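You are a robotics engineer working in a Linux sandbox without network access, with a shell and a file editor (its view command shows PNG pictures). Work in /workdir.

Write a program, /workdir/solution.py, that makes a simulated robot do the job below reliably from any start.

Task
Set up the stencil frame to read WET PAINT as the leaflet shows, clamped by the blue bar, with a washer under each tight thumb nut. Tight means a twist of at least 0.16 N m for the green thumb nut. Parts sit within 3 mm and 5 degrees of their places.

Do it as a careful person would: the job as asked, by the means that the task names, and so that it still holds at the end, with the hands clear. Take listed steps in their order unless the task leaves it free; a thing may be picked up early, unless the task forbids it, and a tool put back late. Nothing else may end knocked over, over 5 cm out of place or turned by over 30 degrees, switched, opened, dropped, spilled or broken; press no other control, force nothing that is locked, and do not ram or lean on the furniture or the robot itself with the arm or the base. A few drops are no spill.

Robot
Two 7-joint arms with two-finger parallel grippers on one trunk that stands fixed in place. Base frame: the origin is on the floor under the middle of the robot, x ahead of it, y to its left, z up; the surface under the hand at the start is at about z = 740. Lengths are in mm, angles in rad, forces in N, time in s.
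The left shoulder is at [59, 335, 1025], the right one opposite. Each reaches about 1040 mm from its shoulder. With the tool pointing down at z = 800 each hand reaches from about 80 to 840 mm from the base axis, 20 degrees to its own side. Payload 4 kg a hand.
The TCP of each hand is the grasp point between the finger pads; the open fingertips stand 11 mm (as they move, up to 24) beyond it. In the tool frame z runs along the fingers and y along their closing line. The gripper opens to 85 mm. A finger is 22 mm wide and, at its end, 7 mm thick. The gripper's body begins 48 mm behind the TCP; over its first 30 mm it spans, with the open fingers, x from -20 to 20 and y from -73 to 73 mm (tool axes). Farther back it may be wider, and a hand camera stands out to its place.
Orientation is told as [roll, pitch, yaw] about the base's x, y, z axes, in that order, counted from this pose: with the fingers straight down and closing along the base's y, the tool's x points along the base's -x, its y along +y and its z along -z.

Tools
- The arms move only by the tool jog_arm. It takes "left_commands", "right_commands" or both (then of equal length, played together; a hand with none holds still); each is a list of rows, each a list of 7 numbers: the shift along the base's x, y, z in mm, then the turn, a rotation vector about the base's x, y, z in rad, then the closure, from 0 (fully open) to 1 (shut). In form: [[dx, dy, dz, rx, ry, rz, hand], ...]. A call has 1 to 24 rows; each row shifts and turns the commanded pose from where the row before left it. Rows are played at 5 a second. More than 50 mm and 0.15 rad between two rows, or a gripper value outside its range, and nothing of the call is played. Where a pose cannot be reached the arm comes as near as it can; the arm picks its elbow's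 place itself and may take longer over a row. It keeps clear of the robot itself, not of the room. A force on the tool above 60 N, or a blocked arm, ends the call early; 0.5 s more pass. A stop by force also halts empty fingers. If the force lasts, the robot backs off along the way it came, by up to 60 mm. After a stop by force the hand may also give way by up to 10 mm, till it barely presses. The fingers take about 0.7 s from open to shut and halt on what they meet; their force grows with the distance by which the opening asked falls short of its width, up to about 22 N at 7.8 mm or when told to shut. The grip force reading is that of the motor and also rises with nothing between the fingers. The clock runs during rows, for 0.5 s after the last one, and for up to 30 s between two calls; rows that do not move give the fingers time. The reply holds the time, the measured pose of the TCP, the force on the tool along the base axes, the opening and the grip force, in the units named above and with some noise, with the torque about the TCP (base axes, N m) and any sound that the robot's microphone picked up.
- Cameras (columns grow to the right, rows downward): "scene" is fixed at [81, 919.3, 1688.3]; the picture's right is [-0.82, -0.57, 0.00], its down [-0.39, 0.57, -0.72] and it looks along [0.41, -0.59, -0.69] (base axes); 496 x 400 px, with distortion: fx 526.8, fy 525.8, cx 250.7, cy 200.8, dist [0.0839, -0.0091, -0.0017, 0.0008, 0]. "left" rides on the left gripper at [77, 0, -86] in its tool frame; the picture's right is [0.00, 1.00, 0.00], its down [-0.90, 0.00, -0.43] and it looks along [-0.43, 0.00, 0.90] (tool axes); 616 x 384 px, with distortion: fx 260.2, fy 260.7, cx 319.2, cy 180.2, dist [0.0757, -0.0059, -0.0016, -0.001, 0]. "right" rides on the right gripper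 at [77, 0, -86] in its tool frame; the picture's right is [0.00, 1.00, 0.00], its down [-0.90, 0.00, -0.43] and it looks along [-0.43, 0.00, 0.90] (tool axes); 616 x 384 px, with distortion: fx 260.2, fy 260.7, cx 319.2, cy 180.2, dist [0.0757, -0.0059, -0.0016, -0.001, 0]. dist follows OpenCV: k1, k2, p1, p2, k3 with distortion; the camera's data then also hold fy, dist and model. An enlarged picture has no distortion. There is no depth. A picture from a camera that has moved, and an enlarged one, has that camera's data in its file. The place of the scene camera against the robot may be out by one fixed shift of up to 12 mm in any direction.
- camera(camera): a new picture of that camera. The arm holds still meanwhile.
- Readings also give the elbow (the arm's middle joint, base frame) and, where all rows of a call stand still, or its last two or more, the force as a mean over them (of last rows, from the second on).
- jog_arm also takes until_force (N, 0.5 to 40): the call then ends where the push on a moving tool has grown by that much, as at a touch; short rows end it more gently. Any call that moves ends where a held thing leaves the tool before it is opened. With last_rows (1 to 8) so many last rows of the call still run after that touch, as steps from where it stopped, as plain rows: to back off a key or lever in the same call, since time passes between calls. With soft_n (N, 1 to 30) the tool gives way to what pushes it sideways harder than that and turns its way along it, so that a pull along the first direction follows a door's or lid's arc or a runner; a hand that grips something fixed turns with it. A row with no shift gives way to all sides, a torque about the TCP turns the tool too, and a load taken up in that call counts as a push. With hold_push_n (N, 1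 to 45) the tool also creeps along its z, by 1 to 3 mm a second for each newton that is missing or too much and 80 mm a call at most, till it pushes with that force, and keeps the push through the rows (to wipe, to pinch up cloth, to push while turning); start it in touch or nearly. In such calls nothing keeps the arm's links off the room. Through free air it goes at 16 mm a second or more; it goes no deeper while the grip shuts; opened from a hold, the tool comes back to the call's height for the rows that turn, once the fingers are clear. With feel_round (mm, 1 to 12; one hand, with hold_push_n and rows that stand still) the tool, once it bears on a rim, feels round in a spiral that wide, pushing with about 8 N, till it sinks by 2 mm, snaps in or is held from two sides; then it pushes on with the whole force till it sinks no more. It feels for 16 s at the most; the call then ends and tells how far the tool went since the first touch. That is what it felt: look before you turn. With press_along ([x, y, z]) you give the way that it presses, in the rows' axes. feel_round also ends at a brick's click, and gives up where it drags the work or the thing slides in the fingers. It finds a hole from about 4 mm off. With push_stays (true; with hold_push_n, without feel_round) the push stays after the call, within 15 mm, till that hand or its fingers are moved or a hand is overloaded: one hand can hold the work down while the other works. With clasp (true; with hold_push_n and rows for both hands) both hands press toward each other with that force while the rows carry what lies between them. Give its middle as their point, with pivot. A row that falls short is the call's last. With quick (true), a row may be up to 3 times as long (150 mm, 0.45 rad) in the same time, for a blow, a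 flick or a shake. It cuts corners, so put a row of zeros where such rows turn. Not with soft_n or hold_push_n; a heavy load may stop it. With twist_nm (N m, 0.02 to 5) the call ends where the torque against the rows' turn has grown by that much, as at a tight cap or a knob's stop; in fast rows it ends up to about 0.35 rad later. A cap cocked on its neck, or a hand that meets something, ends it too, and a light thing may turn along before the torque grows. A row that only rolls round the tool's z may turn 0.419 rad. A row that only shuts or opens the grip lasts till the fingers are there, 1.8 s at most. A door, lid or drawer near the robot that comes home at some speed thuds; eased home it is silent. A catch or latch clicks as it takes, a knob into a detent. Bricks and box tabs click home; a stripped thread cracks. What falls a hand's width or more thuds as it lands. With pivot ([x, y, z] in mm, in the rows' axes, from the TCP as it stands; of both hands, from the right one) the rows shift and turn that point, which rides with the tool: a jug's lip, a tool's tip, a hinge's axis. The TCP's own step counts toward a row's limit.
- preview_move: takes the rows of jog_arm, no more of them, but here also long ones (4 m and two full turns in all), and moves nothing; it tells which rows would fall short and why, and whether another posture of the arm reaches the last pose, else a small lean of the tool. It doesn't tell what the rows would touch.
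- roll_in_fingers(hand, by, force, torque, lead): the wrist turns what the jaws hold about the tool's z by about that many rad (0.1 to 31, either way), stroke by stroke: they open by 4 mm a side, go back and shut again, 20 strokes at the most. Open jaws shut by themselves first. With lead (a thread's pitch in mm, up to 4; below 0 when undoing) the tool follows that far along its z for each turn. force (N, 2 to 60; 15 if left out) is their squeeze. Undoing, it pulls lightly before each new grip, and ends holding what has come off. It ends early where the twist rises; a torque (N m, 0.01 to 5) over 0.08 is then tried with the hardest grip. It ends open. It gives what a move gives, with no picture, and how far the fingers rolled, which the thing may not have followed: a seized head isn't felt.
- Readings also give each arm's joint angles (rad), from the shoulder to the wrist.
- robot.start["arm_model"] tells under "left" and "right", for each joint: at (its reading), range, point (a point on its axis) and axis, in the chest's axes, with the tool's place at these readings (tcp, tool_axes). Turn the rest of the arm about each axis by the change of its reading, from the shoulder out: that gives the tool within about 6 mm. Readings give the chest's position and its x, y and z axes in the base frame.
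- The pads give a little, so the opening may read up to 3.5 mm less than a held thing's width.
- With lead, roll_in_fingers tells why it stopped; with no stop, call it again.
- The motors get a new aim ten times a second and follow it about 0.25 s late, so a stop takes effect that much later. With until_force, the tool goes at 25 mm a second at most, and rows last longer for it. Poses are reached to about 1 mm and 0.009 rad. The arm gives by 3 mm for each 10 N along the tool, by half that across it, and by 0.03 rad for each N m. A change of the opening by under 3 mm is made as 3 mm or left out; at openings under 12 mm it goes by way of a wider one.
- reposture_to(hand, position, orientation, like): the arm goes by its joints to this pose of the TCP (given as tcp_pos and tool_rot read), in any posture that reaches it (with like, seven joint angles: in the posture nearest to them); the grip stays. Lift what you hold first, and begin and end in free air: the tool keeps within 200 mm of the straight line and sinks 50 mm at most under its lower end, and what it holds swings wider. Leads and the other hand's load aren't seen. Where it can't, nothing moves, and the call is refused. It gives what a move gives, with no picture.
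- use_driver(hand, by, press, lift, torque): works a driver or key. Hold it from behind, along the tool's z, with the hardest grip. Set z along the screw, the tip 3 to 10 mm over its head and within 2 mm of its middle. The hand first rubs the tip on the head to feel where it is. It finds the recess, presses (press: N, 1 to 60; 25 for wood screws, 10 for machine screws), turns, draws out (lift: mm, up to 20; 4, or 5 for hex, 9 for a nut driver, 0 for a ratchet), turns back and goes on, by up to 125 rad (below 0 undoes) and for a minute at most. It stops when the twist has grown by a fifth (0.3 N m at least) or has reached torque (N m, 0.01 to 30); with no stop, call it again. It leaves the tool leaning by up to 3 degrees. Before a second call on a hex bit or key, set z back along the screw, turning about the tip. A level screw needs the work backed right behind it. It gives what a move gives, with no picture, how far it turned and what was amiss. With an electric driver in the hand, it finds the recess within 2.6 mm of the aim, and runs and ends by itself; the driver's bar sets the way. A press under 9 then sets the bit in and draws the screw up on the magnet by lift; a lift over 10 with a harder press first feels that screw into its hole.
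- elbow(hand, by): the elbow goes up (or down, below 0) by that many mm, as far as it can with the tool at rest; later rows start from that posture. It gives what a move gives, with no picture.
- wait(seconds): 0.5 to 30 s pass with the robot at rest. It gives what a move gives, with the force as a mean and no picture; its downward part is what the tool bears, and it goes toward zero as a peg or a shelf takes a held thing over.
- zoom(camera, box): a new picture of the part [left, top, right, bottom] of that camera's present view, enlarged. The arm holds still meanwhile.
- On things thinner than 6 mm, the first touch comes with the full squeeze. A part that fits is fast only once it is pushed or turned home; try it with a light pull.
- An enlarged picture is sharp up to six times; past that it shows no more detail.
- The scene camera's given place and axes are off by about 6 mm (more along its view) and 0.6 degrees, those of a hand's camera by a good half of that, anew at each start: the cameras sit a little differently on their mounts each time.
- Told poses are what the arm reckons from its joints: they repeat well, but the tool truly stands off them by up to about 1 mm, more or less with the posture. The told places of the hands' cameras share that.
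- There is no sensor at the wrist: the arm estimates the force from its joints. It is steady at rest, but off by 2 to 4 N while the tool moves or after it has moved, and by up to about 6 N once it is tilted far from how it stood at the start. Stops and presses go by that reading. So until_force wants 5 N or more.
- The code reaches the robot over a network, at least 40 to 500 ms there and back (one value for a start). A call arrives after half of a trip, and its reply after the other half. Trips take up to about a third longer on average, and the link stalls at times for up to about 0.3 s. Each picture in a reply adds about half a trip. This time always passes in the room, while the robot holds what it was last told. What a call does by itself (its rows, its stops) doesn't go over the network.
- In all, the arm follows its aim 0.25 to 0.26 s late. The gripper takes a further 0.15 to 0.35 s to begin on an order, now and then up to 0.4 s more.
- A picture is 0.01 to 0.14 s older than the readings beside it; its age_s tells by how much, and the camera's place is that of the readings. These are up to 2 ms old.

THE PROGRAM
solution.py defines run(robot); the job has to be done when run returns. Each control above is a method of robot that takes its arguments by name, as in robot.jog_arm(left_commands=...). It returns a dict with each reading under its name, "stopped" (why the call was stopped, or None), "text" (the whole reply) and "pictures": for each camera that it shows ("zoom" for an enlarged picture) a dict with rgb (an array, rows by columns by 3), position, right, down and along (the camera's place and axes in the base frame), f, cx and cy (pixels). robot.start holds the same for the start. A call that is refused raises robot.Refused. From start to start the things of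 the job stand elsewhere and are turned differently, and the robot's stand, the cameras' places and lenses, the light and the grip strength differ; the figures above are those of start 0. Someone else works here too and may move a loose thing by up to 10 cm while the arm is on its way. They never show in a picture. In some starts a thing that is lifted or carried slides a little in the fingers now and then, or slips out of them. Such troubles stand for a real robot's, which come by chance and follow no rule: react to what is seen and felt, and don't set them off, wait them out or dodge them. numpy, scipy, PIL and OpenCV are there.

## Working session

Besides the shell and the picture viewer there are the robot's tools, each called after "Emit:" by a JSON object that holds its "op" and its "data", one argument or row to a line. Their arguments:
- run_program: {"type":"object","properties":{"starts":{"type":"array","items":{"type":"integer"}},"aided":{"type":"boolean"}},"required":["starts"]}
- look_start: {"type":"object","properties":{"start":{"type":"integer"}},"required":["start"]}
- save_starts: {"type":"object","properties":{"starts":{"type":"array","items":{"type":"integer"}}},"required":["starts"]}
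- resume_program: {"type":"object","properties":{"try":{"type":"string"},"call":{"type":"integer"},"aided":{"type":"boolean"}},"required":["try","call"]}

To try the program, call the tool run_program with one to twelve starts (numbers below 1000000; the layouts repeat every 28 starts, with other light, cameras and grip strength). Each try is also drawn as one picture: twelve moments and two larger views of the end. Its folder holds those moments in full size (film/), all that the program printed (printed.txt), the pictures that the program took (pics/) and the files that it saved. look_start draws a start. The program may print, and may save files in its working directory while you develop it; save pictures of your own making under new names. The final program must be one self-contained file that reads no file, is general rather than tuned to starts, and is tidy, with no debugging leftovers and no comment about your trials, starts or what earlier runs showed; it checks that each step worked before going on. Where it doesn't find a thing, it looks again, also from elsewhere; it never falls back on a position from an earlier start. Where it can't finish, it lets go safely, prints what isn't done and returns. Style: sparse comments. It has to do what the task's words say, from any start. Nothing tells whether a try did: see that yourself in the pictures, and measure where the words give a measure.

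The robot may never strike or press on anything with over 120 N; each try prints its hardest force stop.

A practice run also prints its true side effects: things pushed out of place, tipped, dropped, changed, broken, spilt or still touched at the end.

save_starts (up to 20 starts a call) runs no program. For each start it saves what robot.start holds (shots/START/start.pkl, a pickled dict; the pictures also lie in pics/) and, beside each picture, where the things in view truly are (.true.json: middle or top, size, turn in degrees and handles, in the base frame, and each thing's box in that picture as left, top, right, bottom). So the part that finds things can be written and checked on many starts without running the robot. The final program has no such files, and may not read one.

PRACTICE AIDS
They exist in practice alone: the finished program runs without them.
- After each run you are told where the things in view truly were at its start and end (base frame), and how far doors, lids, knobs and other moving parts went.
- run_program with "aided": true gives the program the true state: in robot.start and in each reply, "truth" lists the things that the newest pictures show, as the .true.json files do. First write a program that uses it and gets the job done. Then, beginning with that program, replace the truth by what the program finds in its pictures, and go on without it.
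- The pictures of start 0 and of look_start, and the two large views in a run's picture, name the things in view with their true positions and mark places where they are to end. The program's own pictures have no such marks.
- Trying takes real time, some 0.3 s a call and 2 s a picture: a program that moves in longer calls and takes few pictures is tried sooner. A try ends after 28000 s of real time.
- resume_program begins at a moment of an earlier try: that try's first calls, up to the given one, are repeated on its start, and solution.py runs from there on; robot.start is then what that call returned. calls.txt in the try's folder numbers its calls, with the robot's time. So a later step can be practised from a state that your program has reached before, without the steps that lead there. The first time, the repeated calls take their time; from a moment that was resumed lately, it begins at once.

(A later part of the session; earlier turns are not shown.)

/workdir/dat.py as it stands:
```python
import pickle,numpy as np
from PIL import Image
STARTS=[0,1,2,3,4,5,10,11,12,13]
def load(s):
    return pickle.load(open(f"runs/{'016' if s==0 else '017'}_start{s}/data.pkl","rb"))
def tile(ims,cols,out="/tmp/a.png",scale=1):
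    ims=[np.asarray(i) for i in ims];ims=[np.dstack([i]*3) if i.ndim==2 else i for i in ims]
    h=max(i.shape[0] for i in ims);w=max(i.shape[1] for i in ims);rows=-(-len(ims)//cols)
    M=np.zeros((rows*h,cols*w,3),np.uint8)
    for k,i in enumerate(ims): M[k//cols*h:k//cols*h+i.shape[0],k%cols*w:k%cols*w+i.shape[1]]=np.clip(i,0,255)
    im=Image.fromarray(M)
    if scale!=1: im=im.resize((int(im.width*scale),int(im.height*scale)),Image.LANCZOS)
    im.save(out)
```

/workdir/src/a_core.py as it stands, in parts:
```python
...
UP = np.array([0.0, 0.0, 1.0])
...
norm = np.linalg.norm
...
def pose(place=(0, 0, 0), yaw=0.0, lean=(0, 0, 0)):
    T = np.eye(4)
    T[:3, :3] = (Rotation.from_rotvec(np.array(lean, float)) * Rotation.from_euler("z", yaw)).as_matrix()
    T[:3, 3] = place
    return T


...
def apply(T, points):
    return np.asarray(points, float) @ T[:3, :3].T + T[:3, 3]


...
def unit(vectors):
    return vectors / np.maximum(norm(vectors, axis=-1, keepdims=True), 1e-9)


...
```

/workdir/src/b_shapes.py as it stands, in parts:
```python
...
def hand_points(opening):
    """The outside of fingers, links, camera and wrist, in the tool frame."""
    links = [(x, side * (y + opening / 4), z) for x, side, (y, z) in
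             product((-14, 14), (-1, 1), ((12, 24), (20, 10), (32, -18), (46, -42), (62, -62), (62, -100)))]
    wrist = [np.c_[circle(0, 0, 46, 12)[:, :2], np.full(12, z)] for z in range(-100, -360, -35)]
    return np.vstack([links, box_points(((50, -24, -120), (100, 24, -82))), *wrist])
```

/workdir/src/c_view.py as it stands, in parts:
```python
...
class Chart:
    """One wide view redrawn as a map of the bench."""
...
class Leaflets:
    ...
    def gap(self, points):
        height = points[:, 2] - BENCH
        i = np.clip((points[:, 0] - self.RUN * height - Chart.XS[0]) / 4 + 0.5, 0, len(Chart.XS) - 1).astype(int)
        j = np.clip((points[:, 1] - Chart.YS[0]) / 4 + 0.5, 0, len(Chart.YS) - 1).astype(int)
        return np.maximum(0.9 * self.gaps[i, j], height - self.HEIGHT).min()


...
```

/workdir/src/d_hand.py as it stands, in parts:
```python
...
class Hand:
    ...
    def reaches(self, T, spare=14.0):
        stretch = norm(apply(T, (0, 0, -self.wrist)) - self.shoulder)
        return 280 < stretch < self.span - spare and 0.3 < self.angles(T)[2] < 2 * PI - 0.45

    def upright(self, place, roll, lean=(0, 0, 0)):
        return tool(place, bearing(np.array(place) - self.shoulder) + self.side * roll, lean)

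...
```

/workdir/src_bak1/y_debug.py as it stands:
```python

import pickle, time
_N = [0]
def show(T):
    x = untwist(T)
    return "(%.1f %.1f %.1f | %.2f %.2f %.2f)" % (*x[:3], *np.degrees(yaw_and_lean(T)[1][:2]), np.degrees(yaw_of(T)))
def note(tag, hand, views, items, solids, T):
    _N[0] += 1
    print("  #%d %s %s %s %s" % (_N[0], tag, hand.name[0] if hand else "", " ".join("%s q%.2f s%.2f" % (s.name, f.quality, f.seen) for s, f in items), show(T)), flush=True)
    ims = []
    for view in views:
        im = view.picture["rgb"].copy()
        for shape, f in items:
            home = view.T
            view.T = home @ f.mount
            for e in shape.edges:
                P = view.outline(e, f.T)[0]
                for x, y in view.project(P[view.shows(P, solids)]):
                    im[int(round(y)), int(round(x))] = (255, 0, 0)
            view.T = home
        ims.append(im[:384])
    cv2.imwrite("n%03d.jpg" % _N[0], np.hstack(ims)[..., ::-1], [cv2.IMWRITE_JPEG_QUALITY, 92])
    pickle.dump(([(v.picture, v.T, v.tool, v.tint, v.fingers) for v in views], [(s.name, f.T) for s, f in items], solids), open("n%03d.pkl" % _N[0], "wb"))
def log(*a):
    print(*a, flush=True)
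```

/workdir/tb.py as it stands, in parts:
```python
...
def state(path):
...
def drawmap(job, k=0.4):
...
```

View /workdir/runs/029_start0/film.png

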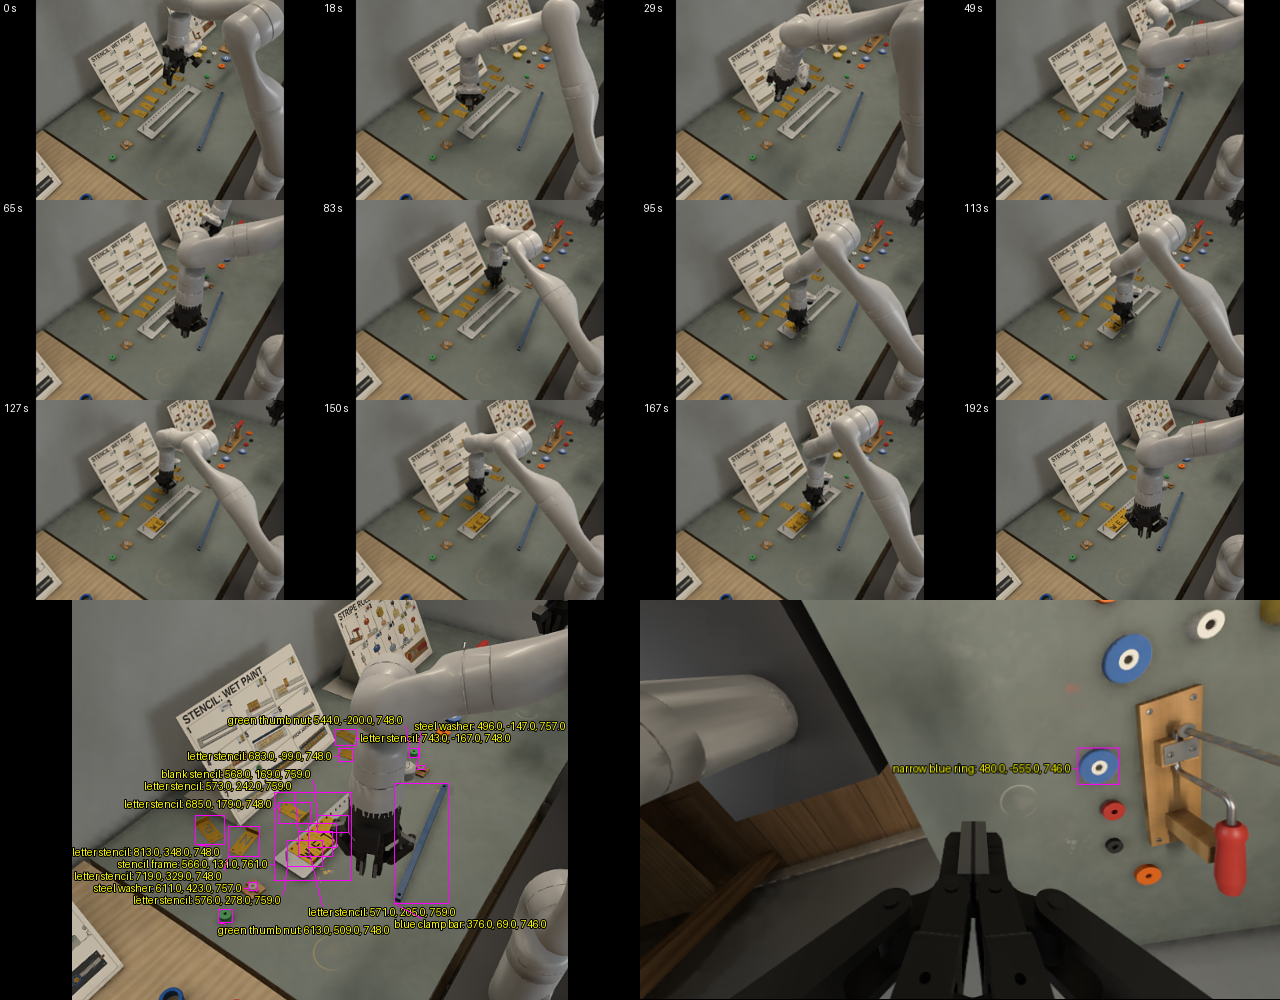

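```bash
cd /workdir && sed -n 185,264p runs/029_start5/printed.txt | grep -v "frame [lr] frame q1.00" | cut -c1-130; echo ...; sed -n 337,433p runs/029_start5/printed.txt | grep -v "frame [lr] frame q1.00" | grep -v "  miss" | cut -c1-130
```

```text
PLAN bar (500.8 167.6 739.9 | 0.01 -0.02 98.99) (-5, 'left', '(0.0 0.0 28.8 | 0.00 0.00 0.00)', True)
  #128 confirm l bar q0.80 s0.70 (499.0 167.3 740.0 | -0.37 -0.08 99.01)
  pick (-0.5 -0.3 -0.4 | -0.25 0.08 0.00)
  #131 grip l bar q0.83 s0.33 (3.7 0.3 0.5 | -0.11 -0.19 -0.24)
  miss [[0.05, 0.01, 9.48], [0.05, -0.27, 10.56]]
  #134 grip l bar q0.81 s0.35 (-6.4 -0.0 0.9 | -0.11 -0.41 0.03)
  miss [[0.03, 0.23, -2.27], [0.02, -0.38, 0.14]]
  #137 grip l bar q0.83 s0.35 (-0.1 -0.0 0.2 | -0.11 -0.03 -0.01)
  miss [[0.4, -0.14, -0.43], [0.4, -0.61, -0.85]]
  #140 grip l bar q0.84 s0.35 (0.1 0.0 1.0 | -0.10 -0.27 -0.01)
  miss [[0.01, 0.47, -0.98], [0.01, -0.19, -0.37]]
  #142 frame r frame q0.98 s0.29 (0.0 0.7 -0.5 | -0.05 -0.10 0.02)
  #143 grip l bar q0.72 s0.36 (3.8 0.0 -4.4 | -0.06 1.09 -0.01)
  down False [[-0.11, 0.51, 7.69], [-0.15, -0.0, 2.35]]
  #144 frame l frame q0.94 s0.23 (6.5 -0.8 0.3 | 0.08 -0.28 -0.02)
  #146 grip l bar q0.78 s0.34 (-6.1 -0.0 1.8 | 0.01 -0.91 0.05)
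  miss [[-0.48, 0.69, 5.25], [-0.49, -0.03, 4.15]]
  #147 frame l frame q0.98 s0.23 (-4.3 -0.6 -0.3 | 0.00 -0.05 -0.04)
  #149 grip l bar q0.82 s0.35 (10.5 -0.1 1.1 | -0.08 0.46 -0.06)
  miss [[-0.21, -0.19, 1.26], [-0.22, -0.44, -1.39]]
  #150 frame l frame q0.96 s0.23 (2.5 -0.6 0.1 | -0.06 -0.17 -0.03)
  #151 frame r frame q0.97 s0.24 (-2.5 0.7 0.0 | 0.03 0.01 0.02)
  #152 grip l bar q0.80 s0.34 (-6.5 0.1 -0.7 | 0.00 -0.52 0.03)
  miss [[0.02, 1.07, -0.79], [0.01, 0.2, 1.75]]
  #155 grip l bar q0.84 s0.35 (2.2 -0.1 0.5 | -0.06 0.13 -0.03)
  miss [[-0.28, -0.04, -0.23], [-0.28, -0.34, -1.28]]
  #157 frame r frame q0.98 s0.36 (0.0 0.9 -0.5 | -0.06 -0.11 0.02)
  #158 grip l bar q0.66 s0.37 (-0.4 0.1 -2.2 | -0.06 0.90 -0.02)
  down False [[-0.54, -0.31, 7.11], [-0.6, -0.57, 0.72]]
  #159 frame l frame q0.94 s0.23 (0.4 -0.7 -0.0 | 0.01 -0.11 -0.05)
  #161 grip l bar q0.81 s0.35 (0.2 -0.1 2.8 | -0.05 -0.79 0.00)
  miss [[-0.42, -0.33, 2.4], [-0.42, -0.77, 0.64]]
  #162 frame l frame q0.96 s0.23 (3.5 -0.6 0.1 | 0.01 -0.21 -0.01)
  #164 grip l bar q0.77 s0.34 (-3.3 0.1 -0.5 | -0.08 -0.16 0.00)
  miss [[0.54, 0.51, -0.53], [0.54, -0.18, 1.25]]
  #167 grip l bar q0.82 s0.35 (-0.3 -0.1 0.3 | -0.06 0.04 0.02)
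  miss [[-0.44, -0.07, 0.64], [-0.44, -0.5, -0.37]]
  #169 frame r frame q0.98 s0.29 (0.1 0.7 -0.6 | -0.04 -0.13 0.00)
  #170 grip l bar q0.70 s0.36 (3.8 0.1 -3.7 | -0.06 0.76 -0.01)
  down False [[0.03, 0.6, 8.35], [-0.01, -0.18, 3.01]]
  #171 frame l frame q0.94 s0.23 (0.0 -0.7 -0.1 | 0.01 -0.19 -0.01)
  #173 grip l bar q0.79 s0.35 (0.2 -0.0 3.5 | -0.00 -0.96 0.07)
  miss [[0.17, 1.2, 2.85], [0.17, -0.04, 2.69]]
  #176 grip l bar q0.83 s0.35 (-4.0 -0.1 0.4 | -0.06 0.27 -0.07)
  miss [[-0.46, -0.14, 0.06], [-0.46, -0.51, -1.16]]
  #177 frame l frame q0.89 s0.23 (5.1 -0.7 0.2 | 0.01 -0.23 -0.03)
  #179 grip l bar q0.82 s0.35 (-0.9 0.0 -0.4 | -0.05 -0.09 -0.01)
  miss [[0.1, -0.24, -1.24], [0.09, -0.58, 1.44]]
  #182 grip l bar q0.82 s0.35 (0.5 -0.0 0.0 | -0.04 0.02 -0.00)
  miss [[-0.11, -0.45, 0.33], [-0.11, -0.58, 0.29]]
  #184 frame r frame q0.98 s0.29 (0.0 0.8 -0.5 | -0.06 -0.08 0.07)
  #185 grip l bar q0.74 s0.37 (4.0 0.1 -2.8 | -0.09 0.87 -0.01)
  down False [[0.16, 0.37, 8.1], [0.11, 0.19, 2.5]]
TROUBLE the bar won't go on
...
PLAN bar (520.0 145.0 740.0 | -0.00 -0.00 -88.39) (-8, 'left', '(0.0 0.0 28.8 | 0.00 0.00 0.00)', True)
  #238 confirm l bar q0.79 s0.70 (519.8 145.0 740.0 | 0.36 0.01 -88.34)
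  pick (0.5 0.5 -0.5 | -0.00 0.27 0.13)
  #241 grip l bar q0.83 s0.34 (4.8 0.3 1.3 | -0.10 -0.25 -0.30)
  #243 frame r frame q0.85 s0.24 (-4.0 0.7 -0.1 | -0.03 -0.02 0.07)
  #244 grip l bar q0.80 s0.35 (-8.3 -0.1 0.1 | -0.11 -0.33 0.02)
  #247 grip l bar q0.82 s0.35 (0.2 0.0 0.1 | -0.11 -0.13 0.04)
  #250 grip l bar q0.80 s0.35 (3.8 0.0 -1.0 | -0.03 -0.13 0.03)
  #253 grip l bar q0.78 s0.35 (-3.7 -0.1 0.3 | -0.08 0.37 -0.08)
  #255 frame r frame q0.98 s0.29 (0.0 0.6 -0.2 | -0.06 -0.04 0.01)
  #256 grip l bar q0.66 s0.37 (3.9 0.1 -2.0 | -0.07 0.46 0.02)
  down False [[0.08, 0.1, 6.07], [0.05, -0.07, 1.53]]
  #257 frame l frame q0.98 s0.23 (-6.6 -0.9 -0.4 | -0.01 -0.06 -0.04)
  #259 grip l bar q0.79 s0.35 (6.8 -0.1 2.7 | -0.09 -0.34 -0.03)
  #261 frame r frame q0.92 s0.24 (-4.0 0.6 -0.1 | -0.06 -0.02 0.08)
  #262 grip l bar q0.78 s0.34 (-10.8 0.1 -1.0 | -0.10 -0.18 0.02)
  #264 frame r frame q0.97 s0.28 (0.1 0.6 -0.1 | -0.03 -0.03 0.04)
  #265 grip l bar q0.75 s0.37 (3.8 0.1 -2.8 | -0.08 0.84 0.02)
  down False [[-0.26, 0.47, 7.97], [-0.29, 0.22, 2.95]]
  #266 frame l frame q0.96 s0.23 (2.7 -0.5 0.1 | 0.04 -0.27 -0.01)
  #268 grip l bar q0.79 s0.35 (-2.3 -0.0 2.4 | -0.00 -1.09 0.05)
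  #271 grip l bar q0.80 s0.35 (-1.6 0.0 0.9 | -0.09 0.17 -0.05)
  #273 frame r frame q0.97 s0.29 (0.1 0.8 -0.2 | -0.08 -0.01 0.09)
  #274 grip l bar q0.63 s0.37 (4.0 -0.0 -1.2 | -0.03 0.50 -0.01)
  down False [[0.29, 0.07, 3.91], [0.27, 0.23, 0.84]]
  #275 frame l frame q0.75 s0.33 (6.6 -0.6 0.1 | -0.01 -0.16 -0.04)
  #277 seated l bar q0.80 s0.39 (0.3 0.2 1.5 | 0.46 0.72 -0.06)
TROUBLE the bar isn't in its seat
PLAN bar (624.9 183.8 755.4 | 0.48 -0.56 -88.44) (2, 'left', '(0.0 0.0 28.8 | 0.00 0.00 0.00)', True)
  #278 confirm l bar q0.72 s0.69 (624.9 183.8 754.7 | 0.20 -0.57 -88.48)
  pick (0.1 0.0 0.0 | -0.11 0.10 0.10)
  #281 grip l bar q0.83 s0.34 (5.8 0.3 2.9 | -0.06 0.00 -0.26)
  #282 frame l frame q0.91 s0.23 (-0.0 -0.7 0.0 | -0.00 -0.15 -0.02)
  #283 frame r frame q0.96 s0.24 (-0.0 0.4 0.0 | 0.03 0.01 0.02)
  #284 grip l bar q0.81 s0.35 (-5.5 0.0 -0.5 | 0.00 -0.64 0.07)
  #287 grip l bar q0.87 s0.35 (0.0 -0.1 0.5 | -0.07 0.07 -0.06)
  #288 frame l frame q0.98 s0.23 (-0.5 -0.3 -0.1 | 0.01 -0.18 -0.02)
  #290 grip l bar q0.84 s0.35 (0.5 0.0 -0.1 | -0.06 0.08 0.02)
  #292 frame r frame q0.99 s0.36 (-0.1 0.5 -0.3 | -0.03 -0.10 0.06)
  #293 grip l bar q0.69 s0.37 (-0.9 0.0 -2.2 | -0.05 0.74 0.01)
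  down False [[-0.06, 0.21, 7.47], [-0.1, -0.16, 1.73]]
  #294 frame l frame q0.98 s0.23 (7.0 -0.4 0.1 | 0.00 -0.21 -0.03)
  #296 grip l bar q0.84 s0.34 (-6.6 -0.0 1.8 | -0.03 -0.77 0.02)
  #297 frame l frame q0.96 s0.22 (4.4 -0.4 0.2 | 0.02 -0.21 -0.03)
  #299 grip l bar q0.80 s0.35 (2.7 0.0 -0.0 | -0.05 0.11 -0.04)
  #302 grip l bar q0.86 s0.35 (0.1 -0.0 0.9 | -0.06 -0.09 0.01)
  #304 frame r frame q0.98 s0.29 (-0.0 0.5 -0.5 | -0.02 -0.13 0.06)
  #305 grip l bar q0.67 s0.37 (3.7 0.0 -1.5 | -0.07 0.55 -0.00)
  down False [[0.76, -0.15, 2.85], [0.76, -0.45, 2.7]]
  #306 frame l frame q0.69 s0.36 (4.5 -0.5 0.1 | -0.02 -0.24 -0.02)
  #308 seated l bar q0.71 s0.40 (0.8 -0.2 0.6 | 0.48 0.39 -0.05)
```

```bash
cd /workdir && cat mo.py; python - <<'E'
import cv2, numpy as np
a=cv2.imread('runs/029_start5/n140.jpg'); b=cv2.imread('runs/029_start5/n143.jpg'); 
print(a.shape,b.shape)
w=min(a.shape[1],b.shape[1])
cv2.imwrite('pics/m1.png', np.vstack([a[:,:w],b[:,:w]]))
E
```

```text
import sys, cv2, numpy as np
# usage: mo.py rundir out scale cols x0,y0,x1,y1|- n1 n2 ...
d, out, scale, cols, crop = sys.argv[1], sys.argv[2], float(sys.argv[3]), int(sys.argv[4]), sys.argv[5]
ims = []
for n in sys.argv[6:]:
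    im = cv2.imread("%s/n%03d.jpg" % (d, int(n)))
    if crop != "-":
        x0, y0, x1, y1 = map(int, crop.split(","))
        im = im[y0:y1, x0:x1]
    im = cv2.resize(im, None, fx=scale, fy=scale, interpolation=cv2.INTER_CUBIC)
    cv2.putText(im, "#" + n, (4, 16), cv2.FONT_HERSHEY_SIMPLEX, 0.6, (255, 255, 255), 2)
    ims.append(im)
h, w = max(i.shape[0] for i in ims), max(i.shape[1] for i in ims)
ims = [cv2.copyMakeBorder(i, 0, h - i.shape[0], 0, w - i.shape[1], cv2.BORDER_CONSTANT) for i in ims]
while len(ims) % cols: ims.append(np.zeros_like(ims[0]))
cv2.imwrite(out, np.vstack([np.hstack(ims[k:k + cols]) for k in range(0, len(ims), cols)]))
(384, 1848, 3) (384, 1848, 3)
```

View /workdir/pics/m1.png

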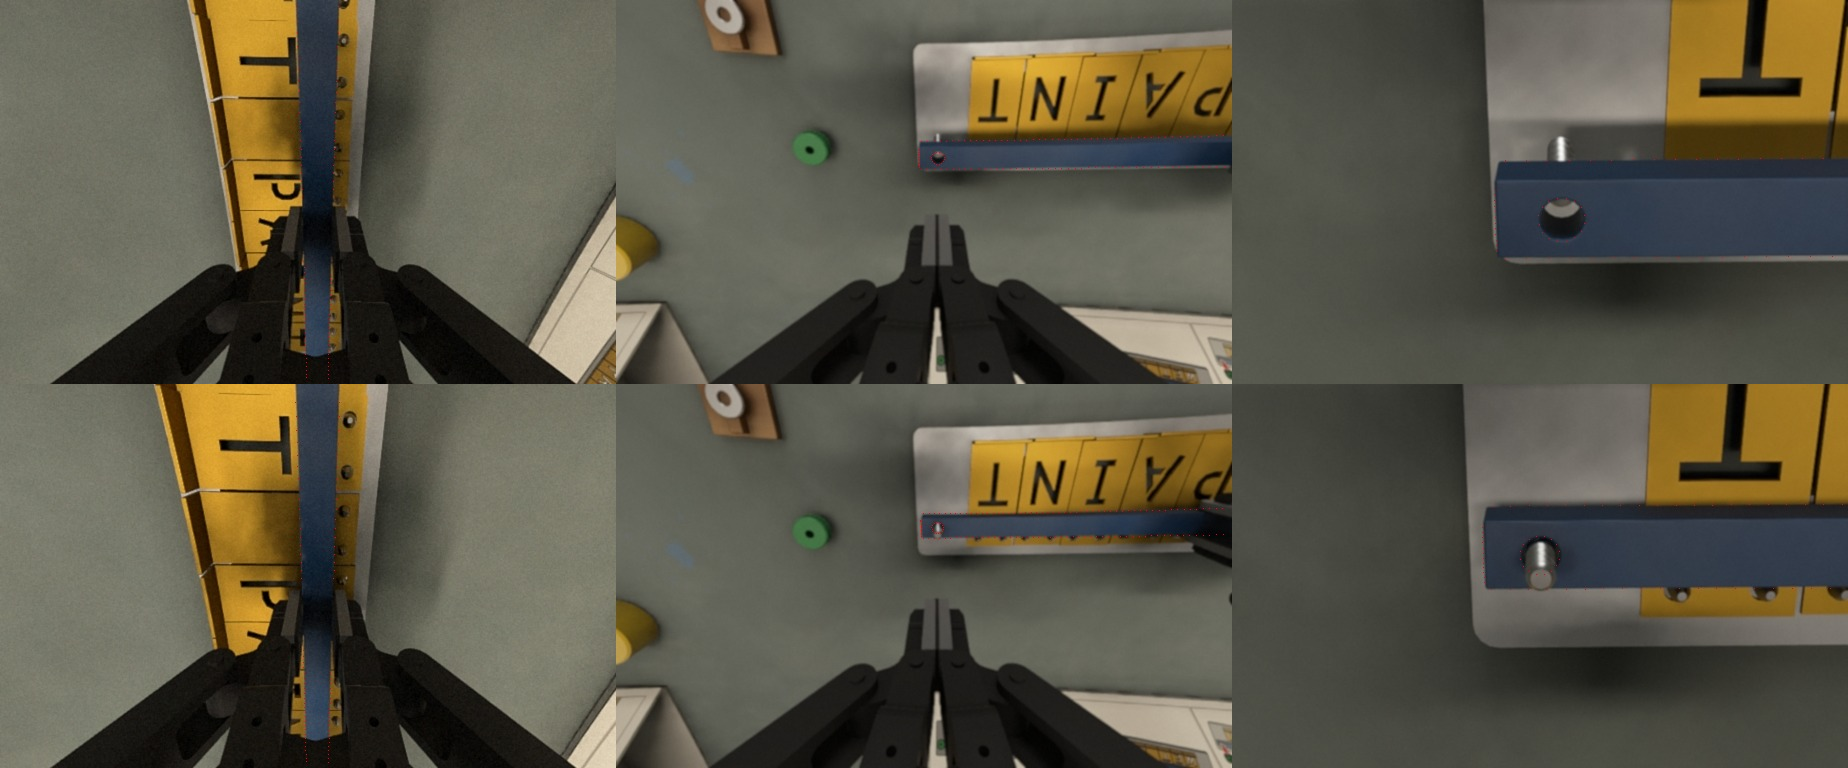

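```bash
cd /workdir && grep -n "" runs/029_start0/calls.txt | sed -n 128,146p | cut -c1-260; sed -n 66,76p runs/029_start0/printed.txt | cut -c1-150; python mo.py runs/029_start4 pics/m1.png 1 2 - 111 112; python mo.py runs/029_start2 pics/m2.png 1 2 - 23 24;  python - <<'E'
import cv2, numpy as np
cv2.imwrite('/workdir/pics/m1.png', np.vstack([cv2.imread('/workdir/pics/m1.png'),cv2.imread('/workdir/pics/m2.png')]))
E
```

```text
128:128 153.3 s jog_arm
129:129 155.3 s jog_arm
130:130 155.4 s camera
131:131 155.7 s zoom
132:132 157.8 s jog_arm
133:133 157.9 s camera
134:134 159.0 s jog_arm
135:135 159.7 s jog_arm
136:136 161.3 s jog_arm
137:137 162.5 s jog_arm
138:138 163.7 s jog_arm
139:139 165.0 s jog_arm
140:140 166.6 s jog_arm
141:141 166.7 s camera
142:142 168.4 s jog_arm
143:143 169.2 s jog_arm
144:144 170.0 s jog_arm
145:145 170.8 s jog_arm
146:146 171.5 s jog_arm
  #50 seated l stencil q1.00 s0.35 (0.6 -0.1 -0.0 | 0.05 0.06 0.24)
  down False [[0.48, -0.19, 0.03], [0.48, -0.11, 0.0], [0.77, -0.15, -0.04]]
  #51 frame l frame q1.00 s0.29 (0.2 0.1 -0.8 | 0.10 0.12 0.03)
  #52 seated l stencil q1.00 s0.46 (0.2 0.6 -0.6 | -0.97 0.04 0.20)
PLAN blank stencil (701.3 125.1 739.5 | -0.27 0.58 -89.67) (-1, 'left', '(0.0 -37.0 28.8 | 0.00 0.00 180.00)', True)
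  #53 examine 0.84 l stencil q0.97 s0.96 (698.2 124.7 739.7 | -0.25 -0.09 -89.30)
  pick (-0.2 0.1 0.4 | 0.09 -0.02 -0.23)
TROUBLE the blank stencil has left the fingers
  #54 examine 0.82 l stencil q0.96 s1.00 (698.0 125.7 739.9 | -0.06 0.01 -88.90)
PLAN blank stencil (698.0 125.7 739.9 | -0.06 0.01 -88.90) (-2, 'left', '(0.0 -37.0 28.8 | 0.00 0.00 180.00)', True)
  #55 examine 0.85 l stencil q0.95 s1.00 (697.3 125.1 739.8 | -0.28 -0.15 -88.88)
```

View /workdir/pics/m1.png

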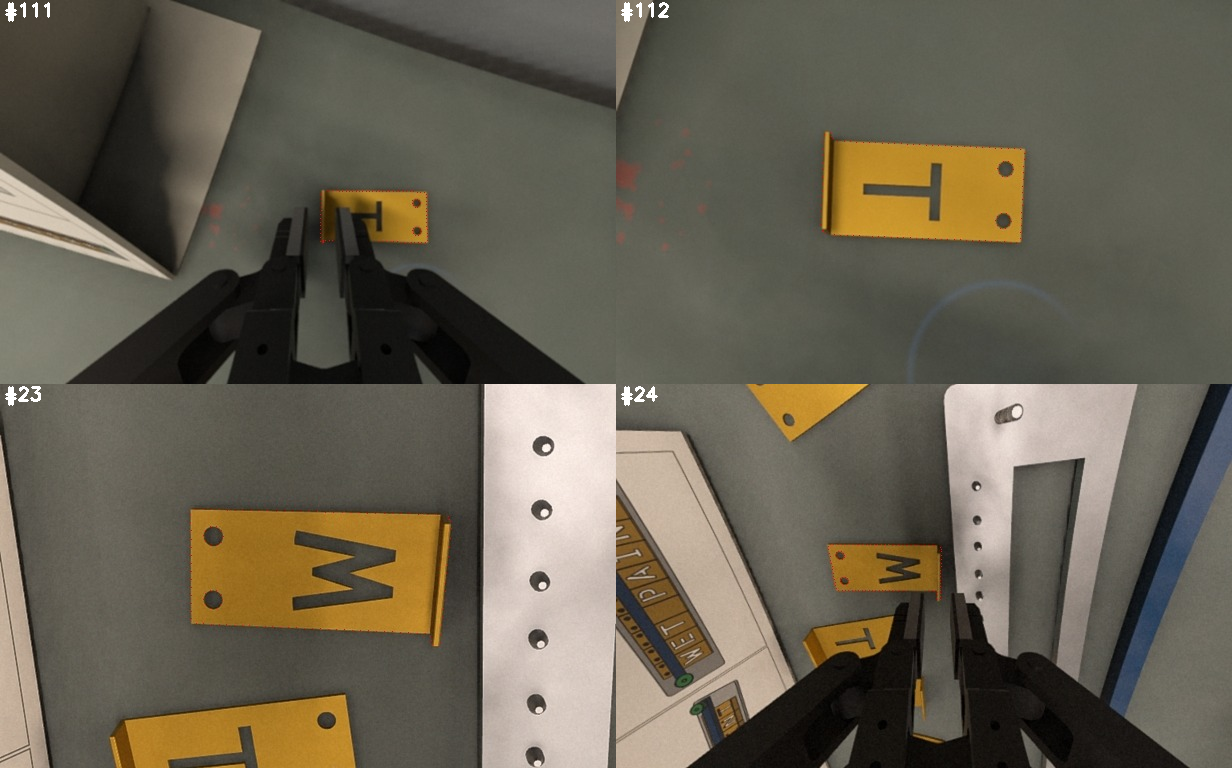

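```bash
cd /workdir && cat tb.py; cat off.py | head -40
```

```text
import pickle, glob, sys, time
import numpy as np
for f in sorted(glob.glob("src/[a-f]_*.py")) + ["src/y_debug.py"]: exec(open(f).read())
SH = {"stencil": STENCIL, "bar": BAR, "washer": WASHER, "nut": NUT}
def state(path):
    hands, parts, leaf, charts = pickle.load(open(path, "rb"))
    class R: pass
    job = Job.__new__(Job)
    real = Hand.__init__
    def init(self, robot, name): vars(self).update(hands[name == "right"]); self.part = self.view = None; self.robot = None
    Hand.__init__ = init
    Job.__init__(job, None)
    Hand.__init__ = real
    job.parts = []
    for name, T, key, rest in parts:
        job.parts.append(Part(SH[name], T, key if name == "stencil" else None, rest))
    job.charts = []
    for picture, T, tint, *_ in charts:
        h = job.hands[0]; h.width = 0; v = View(picture, h); v.T, v.tint = T, tint
        job.charts.append(Chart(v, h.frame))
    job.leaflets = Leaflets(job.charts)
    job.pics = charts
    return job
def drawmap(job, k=0.4):
    im = np.full((int(760 * k), int(1360 * k), 3), 255, np.uint8)
    f = lambda p: (int((720 - p[1]) * k), int((960 - p[0]) * k))
    for y, x in zip(Chart.YS, job.leaflets.front):
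        if np.isfinite(x): cv2.line(im, f((x, y)), f((960, y)), (200, 200, 200), 2)
    def poly(T, box, col):
        (a, b, _), (c, d, _) = box
        cv2.polylines(im, [np.array([f(p) for p in apply(T, [(a, b, 0), (c, b, 0), (c, d, 0), (a, d, 0)])])], True, col, 1)
    for box in frame_shape().boxes: poly(job.hands[0].frame, box, (90, 90, 90))
    for p in job.parts:
        for T, box in p.solids(): poly(T, box, {"stencil": (0, 140, 220), "bar": (255, 0, 0), "nut": (0, 160, 0), "washer": (0, 0, 0)}[p.shape.name])
        if p.shape is STENCIL: cv2.putText(im, p.key, f(p.T[:3, 3] + (-8, 8, 0)), 0, 0.4, (0, 0, 0))
    return im
if __name__ == "__main__":
    ims = []
    for path in sorted(glob.glob("runs/026_start*/state.pkl")):
        job = state(path); name = path.split("start")[1].split("/")[0]
        im = drawmap(job); cv2.putText(im, name, (5, 20), 0, 0.7, (0, 0, 0)); ims.append(im)
        print(name, "shoulder", np.round(job.hands[0].shoulder), round(job.hands[0].span), round(job.hands[0].wrist))
        for key, seat in job.steps:
            t = time.time(); plan, part = job.choose(key, seat)
            if plan is None or plan.cost > 45: print("   ", repr(key), show(part.T), plan and (round(plan.cost), plan.hand.name, show(plan.grasp @ DOWN), plan.seat is not None), "%.1fs" % (time.time() - t))
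            part.seat = seat; part.T = job.hands[0].frame @ seat
    while len(ims) % 3: ims.append(ims[0] * 0)
    cv2.imwrite("/tmp/a.png", np.vstack([np.hstack(ims[i:i + 3]) for i in range(0, len(ims), 3)]))
from dat import *
import time
for f in ("a_core","b_shapes","c_view"): exec(open(f"src/{f}.py").read())
class H:
    def __init__(s): s.width=0;s.mount=np.eye(4);s.tint=np.ones(3);s.calibrated=False
def tint(p):
    m=np.median(p["rgb"][:200,100:520].reshape(-1,3),0);return m/m.mean()
def draw(view,items,solids=(),k=1):
    im=cv2.resize(view.picture["rgb"],None,fx=k,fy=k,interpolation=cv2.INTER_CUBIC)
    for shape,T in items:
        for e in shape.edges:
            P=view.outline(e,T)[0];P=P[view.shows(P,solids)]
            for x,y in (view.project(P)+.5)*k-.5: im[int(round(y)),int(round(x))]=(255,0,0);
    return im
def truthT(t,z=BENCH): return pose((*t["centre"][:2],z),np.radians(t["yaw"]))
def show(T): return "(%.1f %.1f %.1f yaw %.2f tilt %.2f)"%(*T[:3,3],np.degrees(yaw_of(T)),np.degrees(tilt_of(T)))
import pickle
def note_data(run, n):
    vs, items, solids = pickle.load(open("runs/%s/n%03d.pkl" % (run, n), "rb"))
    views = []
    for picture, T, tl, tn, fingers in vs:
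        h = H(); h.calibrated = True; h.tint = tn
        v = View(picture, h); v.T, v.tool, v.fingers = T, tl, fingers
        views.append(v)
    return views, items, solids
def arrows(view, shape, T, solids=(), k=6, box=None, reach=1.5):
    im = cv2.resize(view.picture["rgb"], None, fx=k, fy=k, interpolation=cv2.INTER_CUBIC)
    for e in shape.edges:
        rows, _ = view.trace(e, T, reach, solids)
        for r in rows:
            p = (view.project(apply(T, r[:3])) + .5) * k - .5; q = (r[3:5] + .5) * k - .5
            cv2.circle(im, tuple(int(round(v)) for v in p), 2, (255, 0, 0), -1)
            if r[8]: cv2.circle(im, tuple(int(round(v)) for v in q), 2, (0, 255, 255), -1)
    if box: im = im[box[1] * k:box[3] * k, box[0] * k:box[2] * k]
    return im
```

```bash
cd /workdir && cat > t4.py <<'E'
from tb import *
job = state("runs/029_start0/state.pkl")
im = drawmap(job, 0.8)
ims=[c.view.picture["rgb"][...,::-1] for c in job.charts[:2]]
top=np.hstack(ims); top=cv2.resize(top,(im.shape[1], top.shape[0]*im.shape[1]//top.shape[1]))
cv2.imwrite("pics/m1.png", np.vstack([top, im]))
print([(y,x) for y,x in zip(Chart.YS, job.leaflets.front) if 250<y<380][::2])
P=[p for p in job.parts if p.key=="P"][0]
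h=job.hands[0]; print(h.shoulder,h.span,h.wrist)
place=apply(P.T,(0,0,2))
for lean in (0,.2,.3,.4,.6):
    out=unit((place-h.shoulder)*(1,1,0)); r=[]
    for roll in np.arange(.5,5.8,.4):
        T=h.upright(place,roll,lean*np.cross(out,UP))@pose((0,0,-24))
        r.append(round(job.leaflets.gap(apply(T,hand_points(0)))))
    print(lean, h.reaches(T,25), round(norm(apply(T,(0,0,-h.wrist))-h.shoulder)), r)
E
python t4.py
```

```text
[(np.float64(252.0), np.float64(772.0)), (np.float64(260.0), np.float64(772.0)), (np.float64(268.0), np.float64(772.0)), (np.float64(276.0), np.float64(772.0)), (np.float64(284.0), np.float64(772.0)), (np.float64(292.0), np.float64(772.0)), (np.float64(300.0), np.float64(772.0)), (np.float64(308.0), np.float64(784.0)), (np.float64(316.0), np.float64(inf)), (np.float64(324.0), np.float64(inf)), (np.float64(332.0), np.float64(inf)), (np.float64(340.0), np.float64(inf)), (np.float64(348.0), np.float64(inf)), (np.float64(356.0), np.float64(inf)), (np.float64(364.0), np.float64(inf)), (np.float64(372.0), np.float64(inf))]
[  58.5  335.3 1024.9] 735.1864971241313 309.50012924068386
0 False 757 [-20, -16, 2, -27, -41, -41, -13, -20, -23, -13, 5, 3, 8, 3]
0.2 True 690 [-10, -12, 5, -5, -34, -31, -13, -9, -10, -10, 9, 16, 13, 6]
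0.3 True 657 [-9, -9, 5, 9, -20, -21, -13, 2, -7, -5, 9, 16, 13, 8]
0.4 True 625 [-5, 2, 10, 16, -9, -13, -9, 2, 2, 2, 13, 16, 13, 9]
0.6 True 567 [9, 8, 13, 16, 13, 9, 8, 10, 8, 10, 13, 16, 13, 9]
```

View /workdir/pics/m1.png

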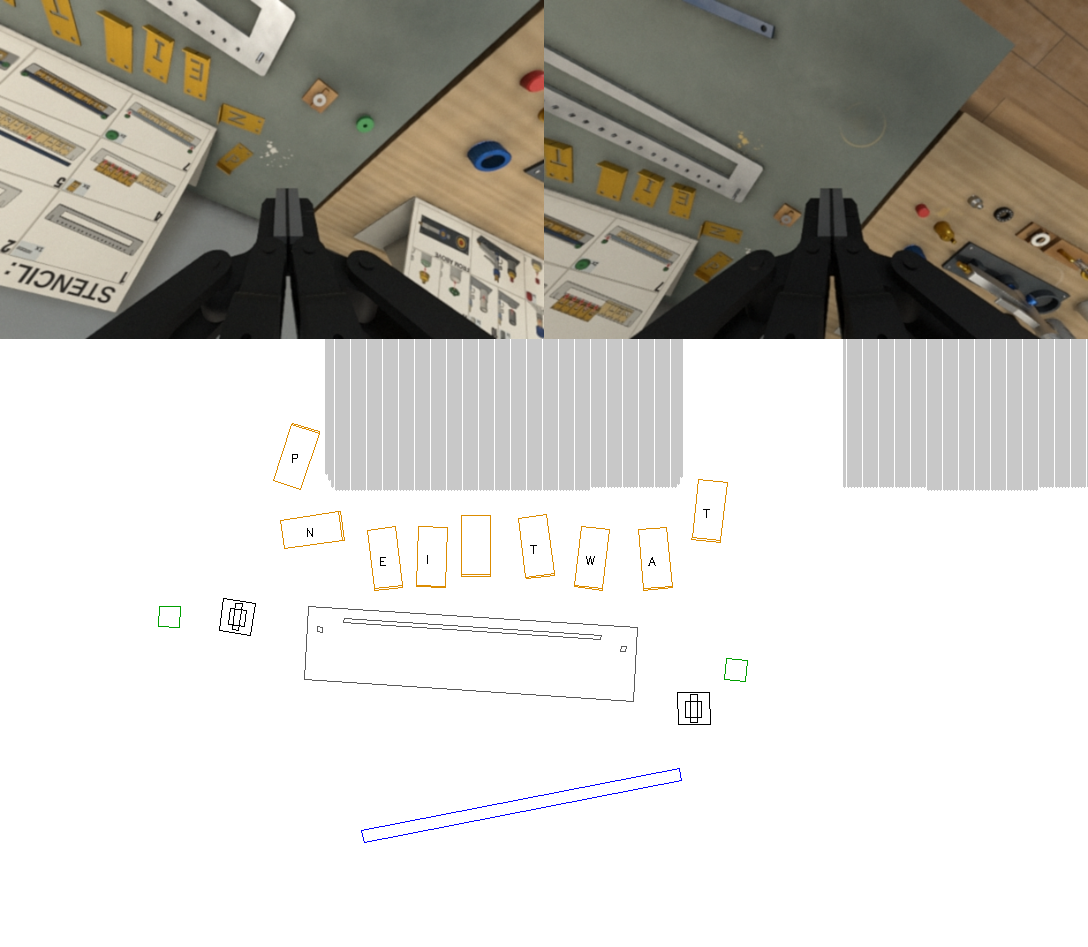

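```bash
cd /workdir && grep -n roll_in runs/029_start6/calls.txt; cp solution.py sol_029.py; cat > solution.py <<'E'
import numpy as np
def nut(r, side):
    ns=[t for t in r.get("truth",[]) if "nut" in t["name"]]
    return [(np.round(t["centre"],2).tolist(), round(t["yaw"],2)) for t in ns]
def run(robot):
    s=robot.start
    print(s["text"][:900])
    H="left"
    def jog(rows, **k): return robot.jog_arm(**{H+"_commands":rows}, **k)
    def state(tag, r):
        w=robot.wait(seconds=0.6)
        c=robot.camera(camera="scene")
        print(tag, r["stopped"], "Tz", w[H+"_ft_torque"], "yaw", w[H+"_tool_rot"][2], "w", w[H+"_gripper_width"], "F", w[H+"_finger_force"], nut(c,1)[:1], r.get("sound"), flush=True)
    state("open", jog([[0,0,0,0,0,0,1-38/85]]))
    state("shut", jog([[0,0,0,0,0,0,1]]*2))
    for k in range(16):
        state("twist %d"%k, jog([[0,0,0,0,0,-0.02,1]]))
    state("open", jog([[0,0,0,0,0,0,1-38/85]]*2))
    for t in (0.26,0.35,0.35,0.5,0.5,0.8):
        r=robot.roll_in_fingers(hand=H, by=2.0, lead=1.0, torque=t)
        state("roll %.2f %.3f"%(t, r["fingers rolled"]), r)
    print(r["text"][:1200])
E
```

```text
405:405 593.8 s roll_in_fingers
406:406 654.1 s roll_in_fingers
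407:407 683.9 s roll_in_fingers
438:438 784.6 s roll_in_fingers
439:439 856.0 s roll_in_fingers
449:449 911.3 s roll_in_fingers
459:459 968.8 s roll_in_fingers
469:469 992.6 s roll_in_fingers
479:479 1018.0 s roll_in_fingers
```

Emit:
{"op": "resume_program", "data": {
  "try": "runs/029_start6",
  "call": 479,
  "aided": true
}}

```text
start 6: the program ran to its end; ended at 1191 s after 75 calls; force stops 0; side effects: none; picture: runs/030_start6/film.png
truly, at the start (base frame, mm): stencil frame middle [554.0, 76.0, 761.0], turned -90.0 degrees; letter stencil middle [661.0, -106.0, 748.0], turned -96.0 degrees; letter stencil middle [693.0, 169.0, 748.0], turned -94.0 degrees; letter stencil middle [816.0, -266.0, 748.0], turned -15.0 degrees; blank stencil middle [680.0, 48.0, 748.0], turned -92.0 degrees; letter stencil middle [700.0, 368.0, 748.0], turned -93.0 degrees; letter stencil middle [687.0, -222.0, 748.0], turned -100.0 degrees; letter stencil middle [705.0, 111.0, 748.0], turned -88.0 degrees; letter stencil middle [684.0, 265.0, 748.0], turned -124.0 degrees; letter stencil middle [664.0, -34.0, 748.0], turned -71.0 degrees; blue clamp bar middle [381.0, -56.0, 746.0], turned 80.0 degrees; steel washer middle [550.0, 369.0, 757.0], turned 108.0 degrees; steel washer middle [599.0, -207.0, 757.0], turned 70.0 degrees; green thumb nut middle [353.0, 261.0, 748.0], turned 178.0 degrees; green thumb nut middle [507.0, -184.0, 748.0], turned 141.0 degrees; orange end disc middle [520.0, -390.0, 745.0], turned 90.0 degrees
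truly, at the end (base frame, mm): stencil frame middle [554.0, 76.0, 761.0], turned -90.0 degrees; letter stencil middle [555.0, 224.0, 759.0], turned -91.0 degrees; letter stencil middle [554.0, 188.0, 759.0], turned -90.0 degrees; letter stencil middle [554.0, -71.0, 759.0], turned -91.0 degrees; blank stencil middle [555.0, 114.0, 759.0], turned -91.0 degrees; letter stencil middle [554.0, 77.0, 759.0], turned -91.0 degrees; letter stencil middle [554.0, 40.0, 759.0], turned -91.0 degrees; letter stencil middle [554.0, 2.0, 759.0], turned -90.0 degrees; letter stencil middle [554.0, -35.0, 759.0], turned -91.0 degrees; letter stencil middle [555.0, 150.0, 759.0], turned -91.0 degrees; blue clamp bar middle [573.0, 77.0, 759.0], turned 90.0 degrees; steel washer middle [574.0, 266.0, 766.0], turned 0.0 degrees; steel washer middle [572.0, -113.0, 766.0], turned -1.0 degrees; green thumb nut middle [573.0, 266.0, 775.0], turned -129.0 degrees; green thumb nut middle [572.0, -114.0, 775.0], turned -168.0 degrees; washer rest middle [550.0, 369.0, 748.0], turned -72.0 degrees
] yaw 1.033 w 25.3 F 35.9 [([572.0, -114.0, 775.0], -168.0)] None
twist 9 None Tz [-0.36, -0.01, 0.09] yaw 1.016 w 25.3 F 35.5 [([572.0, -114.0, 775.0], -168.0)] None
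twist 10 None Tz [-0.55, -0.26, 0.07] yaw 0.997 w 25.3 F 35.7 [([572.0, -114.0, 775.0], -168.0)] None
twist 11 None Tz [-0.46, -0.27, 0.06] yaw 0.974 w 25.3 F 36.1 [([572.0, -114.0, 775.0], -168.0)] None
twist 12 None Tz [-0.4, -0.31, 0.07] yaw 0.956 w 25.3 F 36.0 [([572.0, -114.0, 775.0], -168.0)] None
twist 13 None Tz [-0.41, -0.39, 0.1] yaw 0.934 w 25.3 F 36.3 [([572.0, -114.0, 775.0], -168.0)] None
twist 14 None Tz [-0.1, -0.29, 0.01] yaw 0.916 w 25.6 F 36.2 [([572.0, -114.0, 775.0], -168.0)] None
twist 15 None Tz [-0.04, -0.28, 0.04] yaw 0.895 w 25.6 F 36.2 [([572.0, -114.0, 775.0], -168.0)] None
open None Tz [-0.23, -0.27, -0.07] yaw 0.894 w 38.1 F 0.1 [([572.0, -114.0, 775.0], -168.0)] None
roll 0.26 0.000 the twist at the wrist rose to the torque asked for Tz [-0.12, 0.02, -0.11] yaw 0.854 w 38.1 F 0.1 [([572.0, -114.0, 775.0], -168.0)] None
roll 0.35 0.035 the twist at the wrist rose to the torque asked for Tz [-0.23, 0.05, -0.04] yaw 0.74 w 38.4 F 0.0 [([572.0, -114.0, 775.0], -168.0)] None
roll 0.35 0.017 the twist at the wrist rose to the torque asked for Tz [-0.31, -0.31, -0.08] yaw 0.661 w 38.4 F 0.1 [([572.0, -114.0, 775.0], -168.0)] None
roll 0.50 2.007 None Tz [-0.07, 0.23, -0.11] yaw -0.272 w 38.4 F 0.1 [([574.0, 266.0, 775.0], -129.0)] None
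roll 0.50 2.007 None Tz [0.23, 0.1, -0.04] yaw -0.229 w 38.7 F 0.1 [([573.0, 266.0, 775.0], -129.0)] None
roll 0.80 2.007 None Tz [-0.15, -0.02, -0.18] yaw -0.115 w 38.7 F 0.0 [([573.0, 266.0, 775.0], -129.0)] None
clock: 1189.5
left_tcp_pos: [574.1, 266.2, 795.6]
left_tool_rot: [-0.001, 0.004, -0.115]
left_contact_force: [-0.6, 0.7, 1.1]
left_mean force: [-0.68, 0.63, 0.97]
left_ft_torque: [-0.16, -0.03, -0.18]
left_gripper_width: 38.7
left_finger_force: 0.0
left_joint angles: [-0.316, 0.941, -0.789, 1.55, 0.757, 0.984, 2.55]
left_elbow: [378.1, 442.0, 1276.0]
right_tcp_pos: [329.2, -429.1, 1040.6]
right_tool_rot: [-0.003, -0.002, -1.909]
right_contact_force: [-0.5, -0.5, -1.1]
right_mean force: [-0.44, -0.6, -1.03]
right_ft_torque: [0.09, -0.28, -0.03]
right_gripper_width: 38.4
right_finger_force: 0.0
right_joint angles: [-0.41, -0.026, -0.054, 1.904, 0.0, 1.267, 1.588]
right_elbow: [47.0, -330.1, 1444.9]
chest position: [0.1, 0.1, 1024.7]
chest axes: [[1.0, 0.0, 0.0], [0.0, 1.0, 0.0], [0.0, 0.0, 1.0]]
fingers rolled: 2.007
strokes: 2
```

```bash
cd /workdir && grep -v "^left_\|^right_\|^chest" runs/030_start6/printed.txt | cut -c1-130 | head -24
```

```text
clock: 1018.0
fingers rolled: 0.297
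strokes: 2
stopped: the twist at the wrist rose to the torque asked for
open None Tz [-0.13, 0.03, -0.05] yaw 1.208 w 38.1 F 0.0 [([572.0, -114.0, 775.0], -168.0)] None
shut None Tz [-0.14, -0.01, -0.06] yaw 1.208 w 25.3 F 36.5 [([572.0, -114.0, 775.0], -168.0)] None
twist 0 None Tz [-0.2, 0.04, 0.12] yaw 1.194 w 25.3 F 35.4 [([572.0, -114.0, 775.0], -168.0)] None
twist 1 None Tz [-0.2, 0.0, 0.19] yaw 1.175 w 25.3 F 35.6 [([572.0, -114.0, 775.0], -168.0)] None
twist 2 None Tz [-0.22, 0.18, 0.19] yaw 1.157 w 25.3 F 35.8 [([572.0, -114.0, 775.0], -168.0)] None
twist 3 None Tz [0.01, 0.06, -0.02] yaw 1.133 w 25.3 F 36.0 [([572.0, -114.0, 775.0], -168.0)] None
twist 4 None Tz [-0.29, 0.02, 0.04] yaw 1.119 w 25.3 F 35.5 [([572.0, -114.0, 775.0], -168.0)] None
twist 5 None Tz [-0.01, 0.01, 0.01] yaw 1.096 w 25.3 F 36.1 [([572.0, -114.0, 775.0], -168.0)] None
twist 6 None Tz [-0.3, -0.19, 0.07] yaw 1.073 w 25.3 F 35.5 [([572.0, -114.0, 775.0], -168.0)] None
twist 7 None Tz [-0.25, -0.05, 0.19] yaw 1.056 w 25.3 F 35.4 [([572.0, -114.0, 775.0], -168.0)] None
twist 8 None Tz [-0.11, 0.0, -0.05] yaw 1.033 w 25.3 F 35.9 [([572.0, -114.0, 775.0], -168.0)] None
twist 9 None Tz [-0.36, -0.01, 0.09] yaw 1.016 w 25.3 F 35.5 [([572.0, -114.0, 775.0], -168.0)] None
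twist 10 None Tz [-0.55, -0.26, 0.07] yaw 0.997 w 25.3 F 35.7 [([572.0, -114.0, 775.0], -168.0)] None
twist 11 None Tz [-0.46, -0.27, 0.06] yaw 0.974 w 25.3 F 36.1 [([572.0, -114.0, 775.0], -168.0)] None
twist 12 None Tz [-0.4, -0.31, 0.07] yaw 0.956 w 25.3 F 36.0 [([572.0, -114.0, 775.0], -168.0)] None
twist 13 None Tz [-0.41, -0.39, 0.1] yaw 0.934 w 25.3 F 36.3 [([572.0, -114.0, 775.0], -168.0)] None
twist 14 None Tz [-0.1, -0.29, 0.01] yaw 0.916 w 25.6 F 36.2 [([572.0, -114.0, 775.0], -168.0)] None
twist 15 None Tz [-0.04, -0.28, 0.04] yaw 0.895 w 25.6 F 36.2 [([572.0, -114.0, 775.0], -168.0)] None
open None Tz [-0.23, -0.27, -0.07] yaw 0.894 w 38.1 F 0.1 [([572.0, -114.0, 775.0], -168.0)] None
roll 0.26 0.000 the twist at the wrist rose to the torque asked for Tz [-0.12, 0.02, -0.11] yaw 0.854 w 38.1 F 0.1 [([572.0, -114.
```

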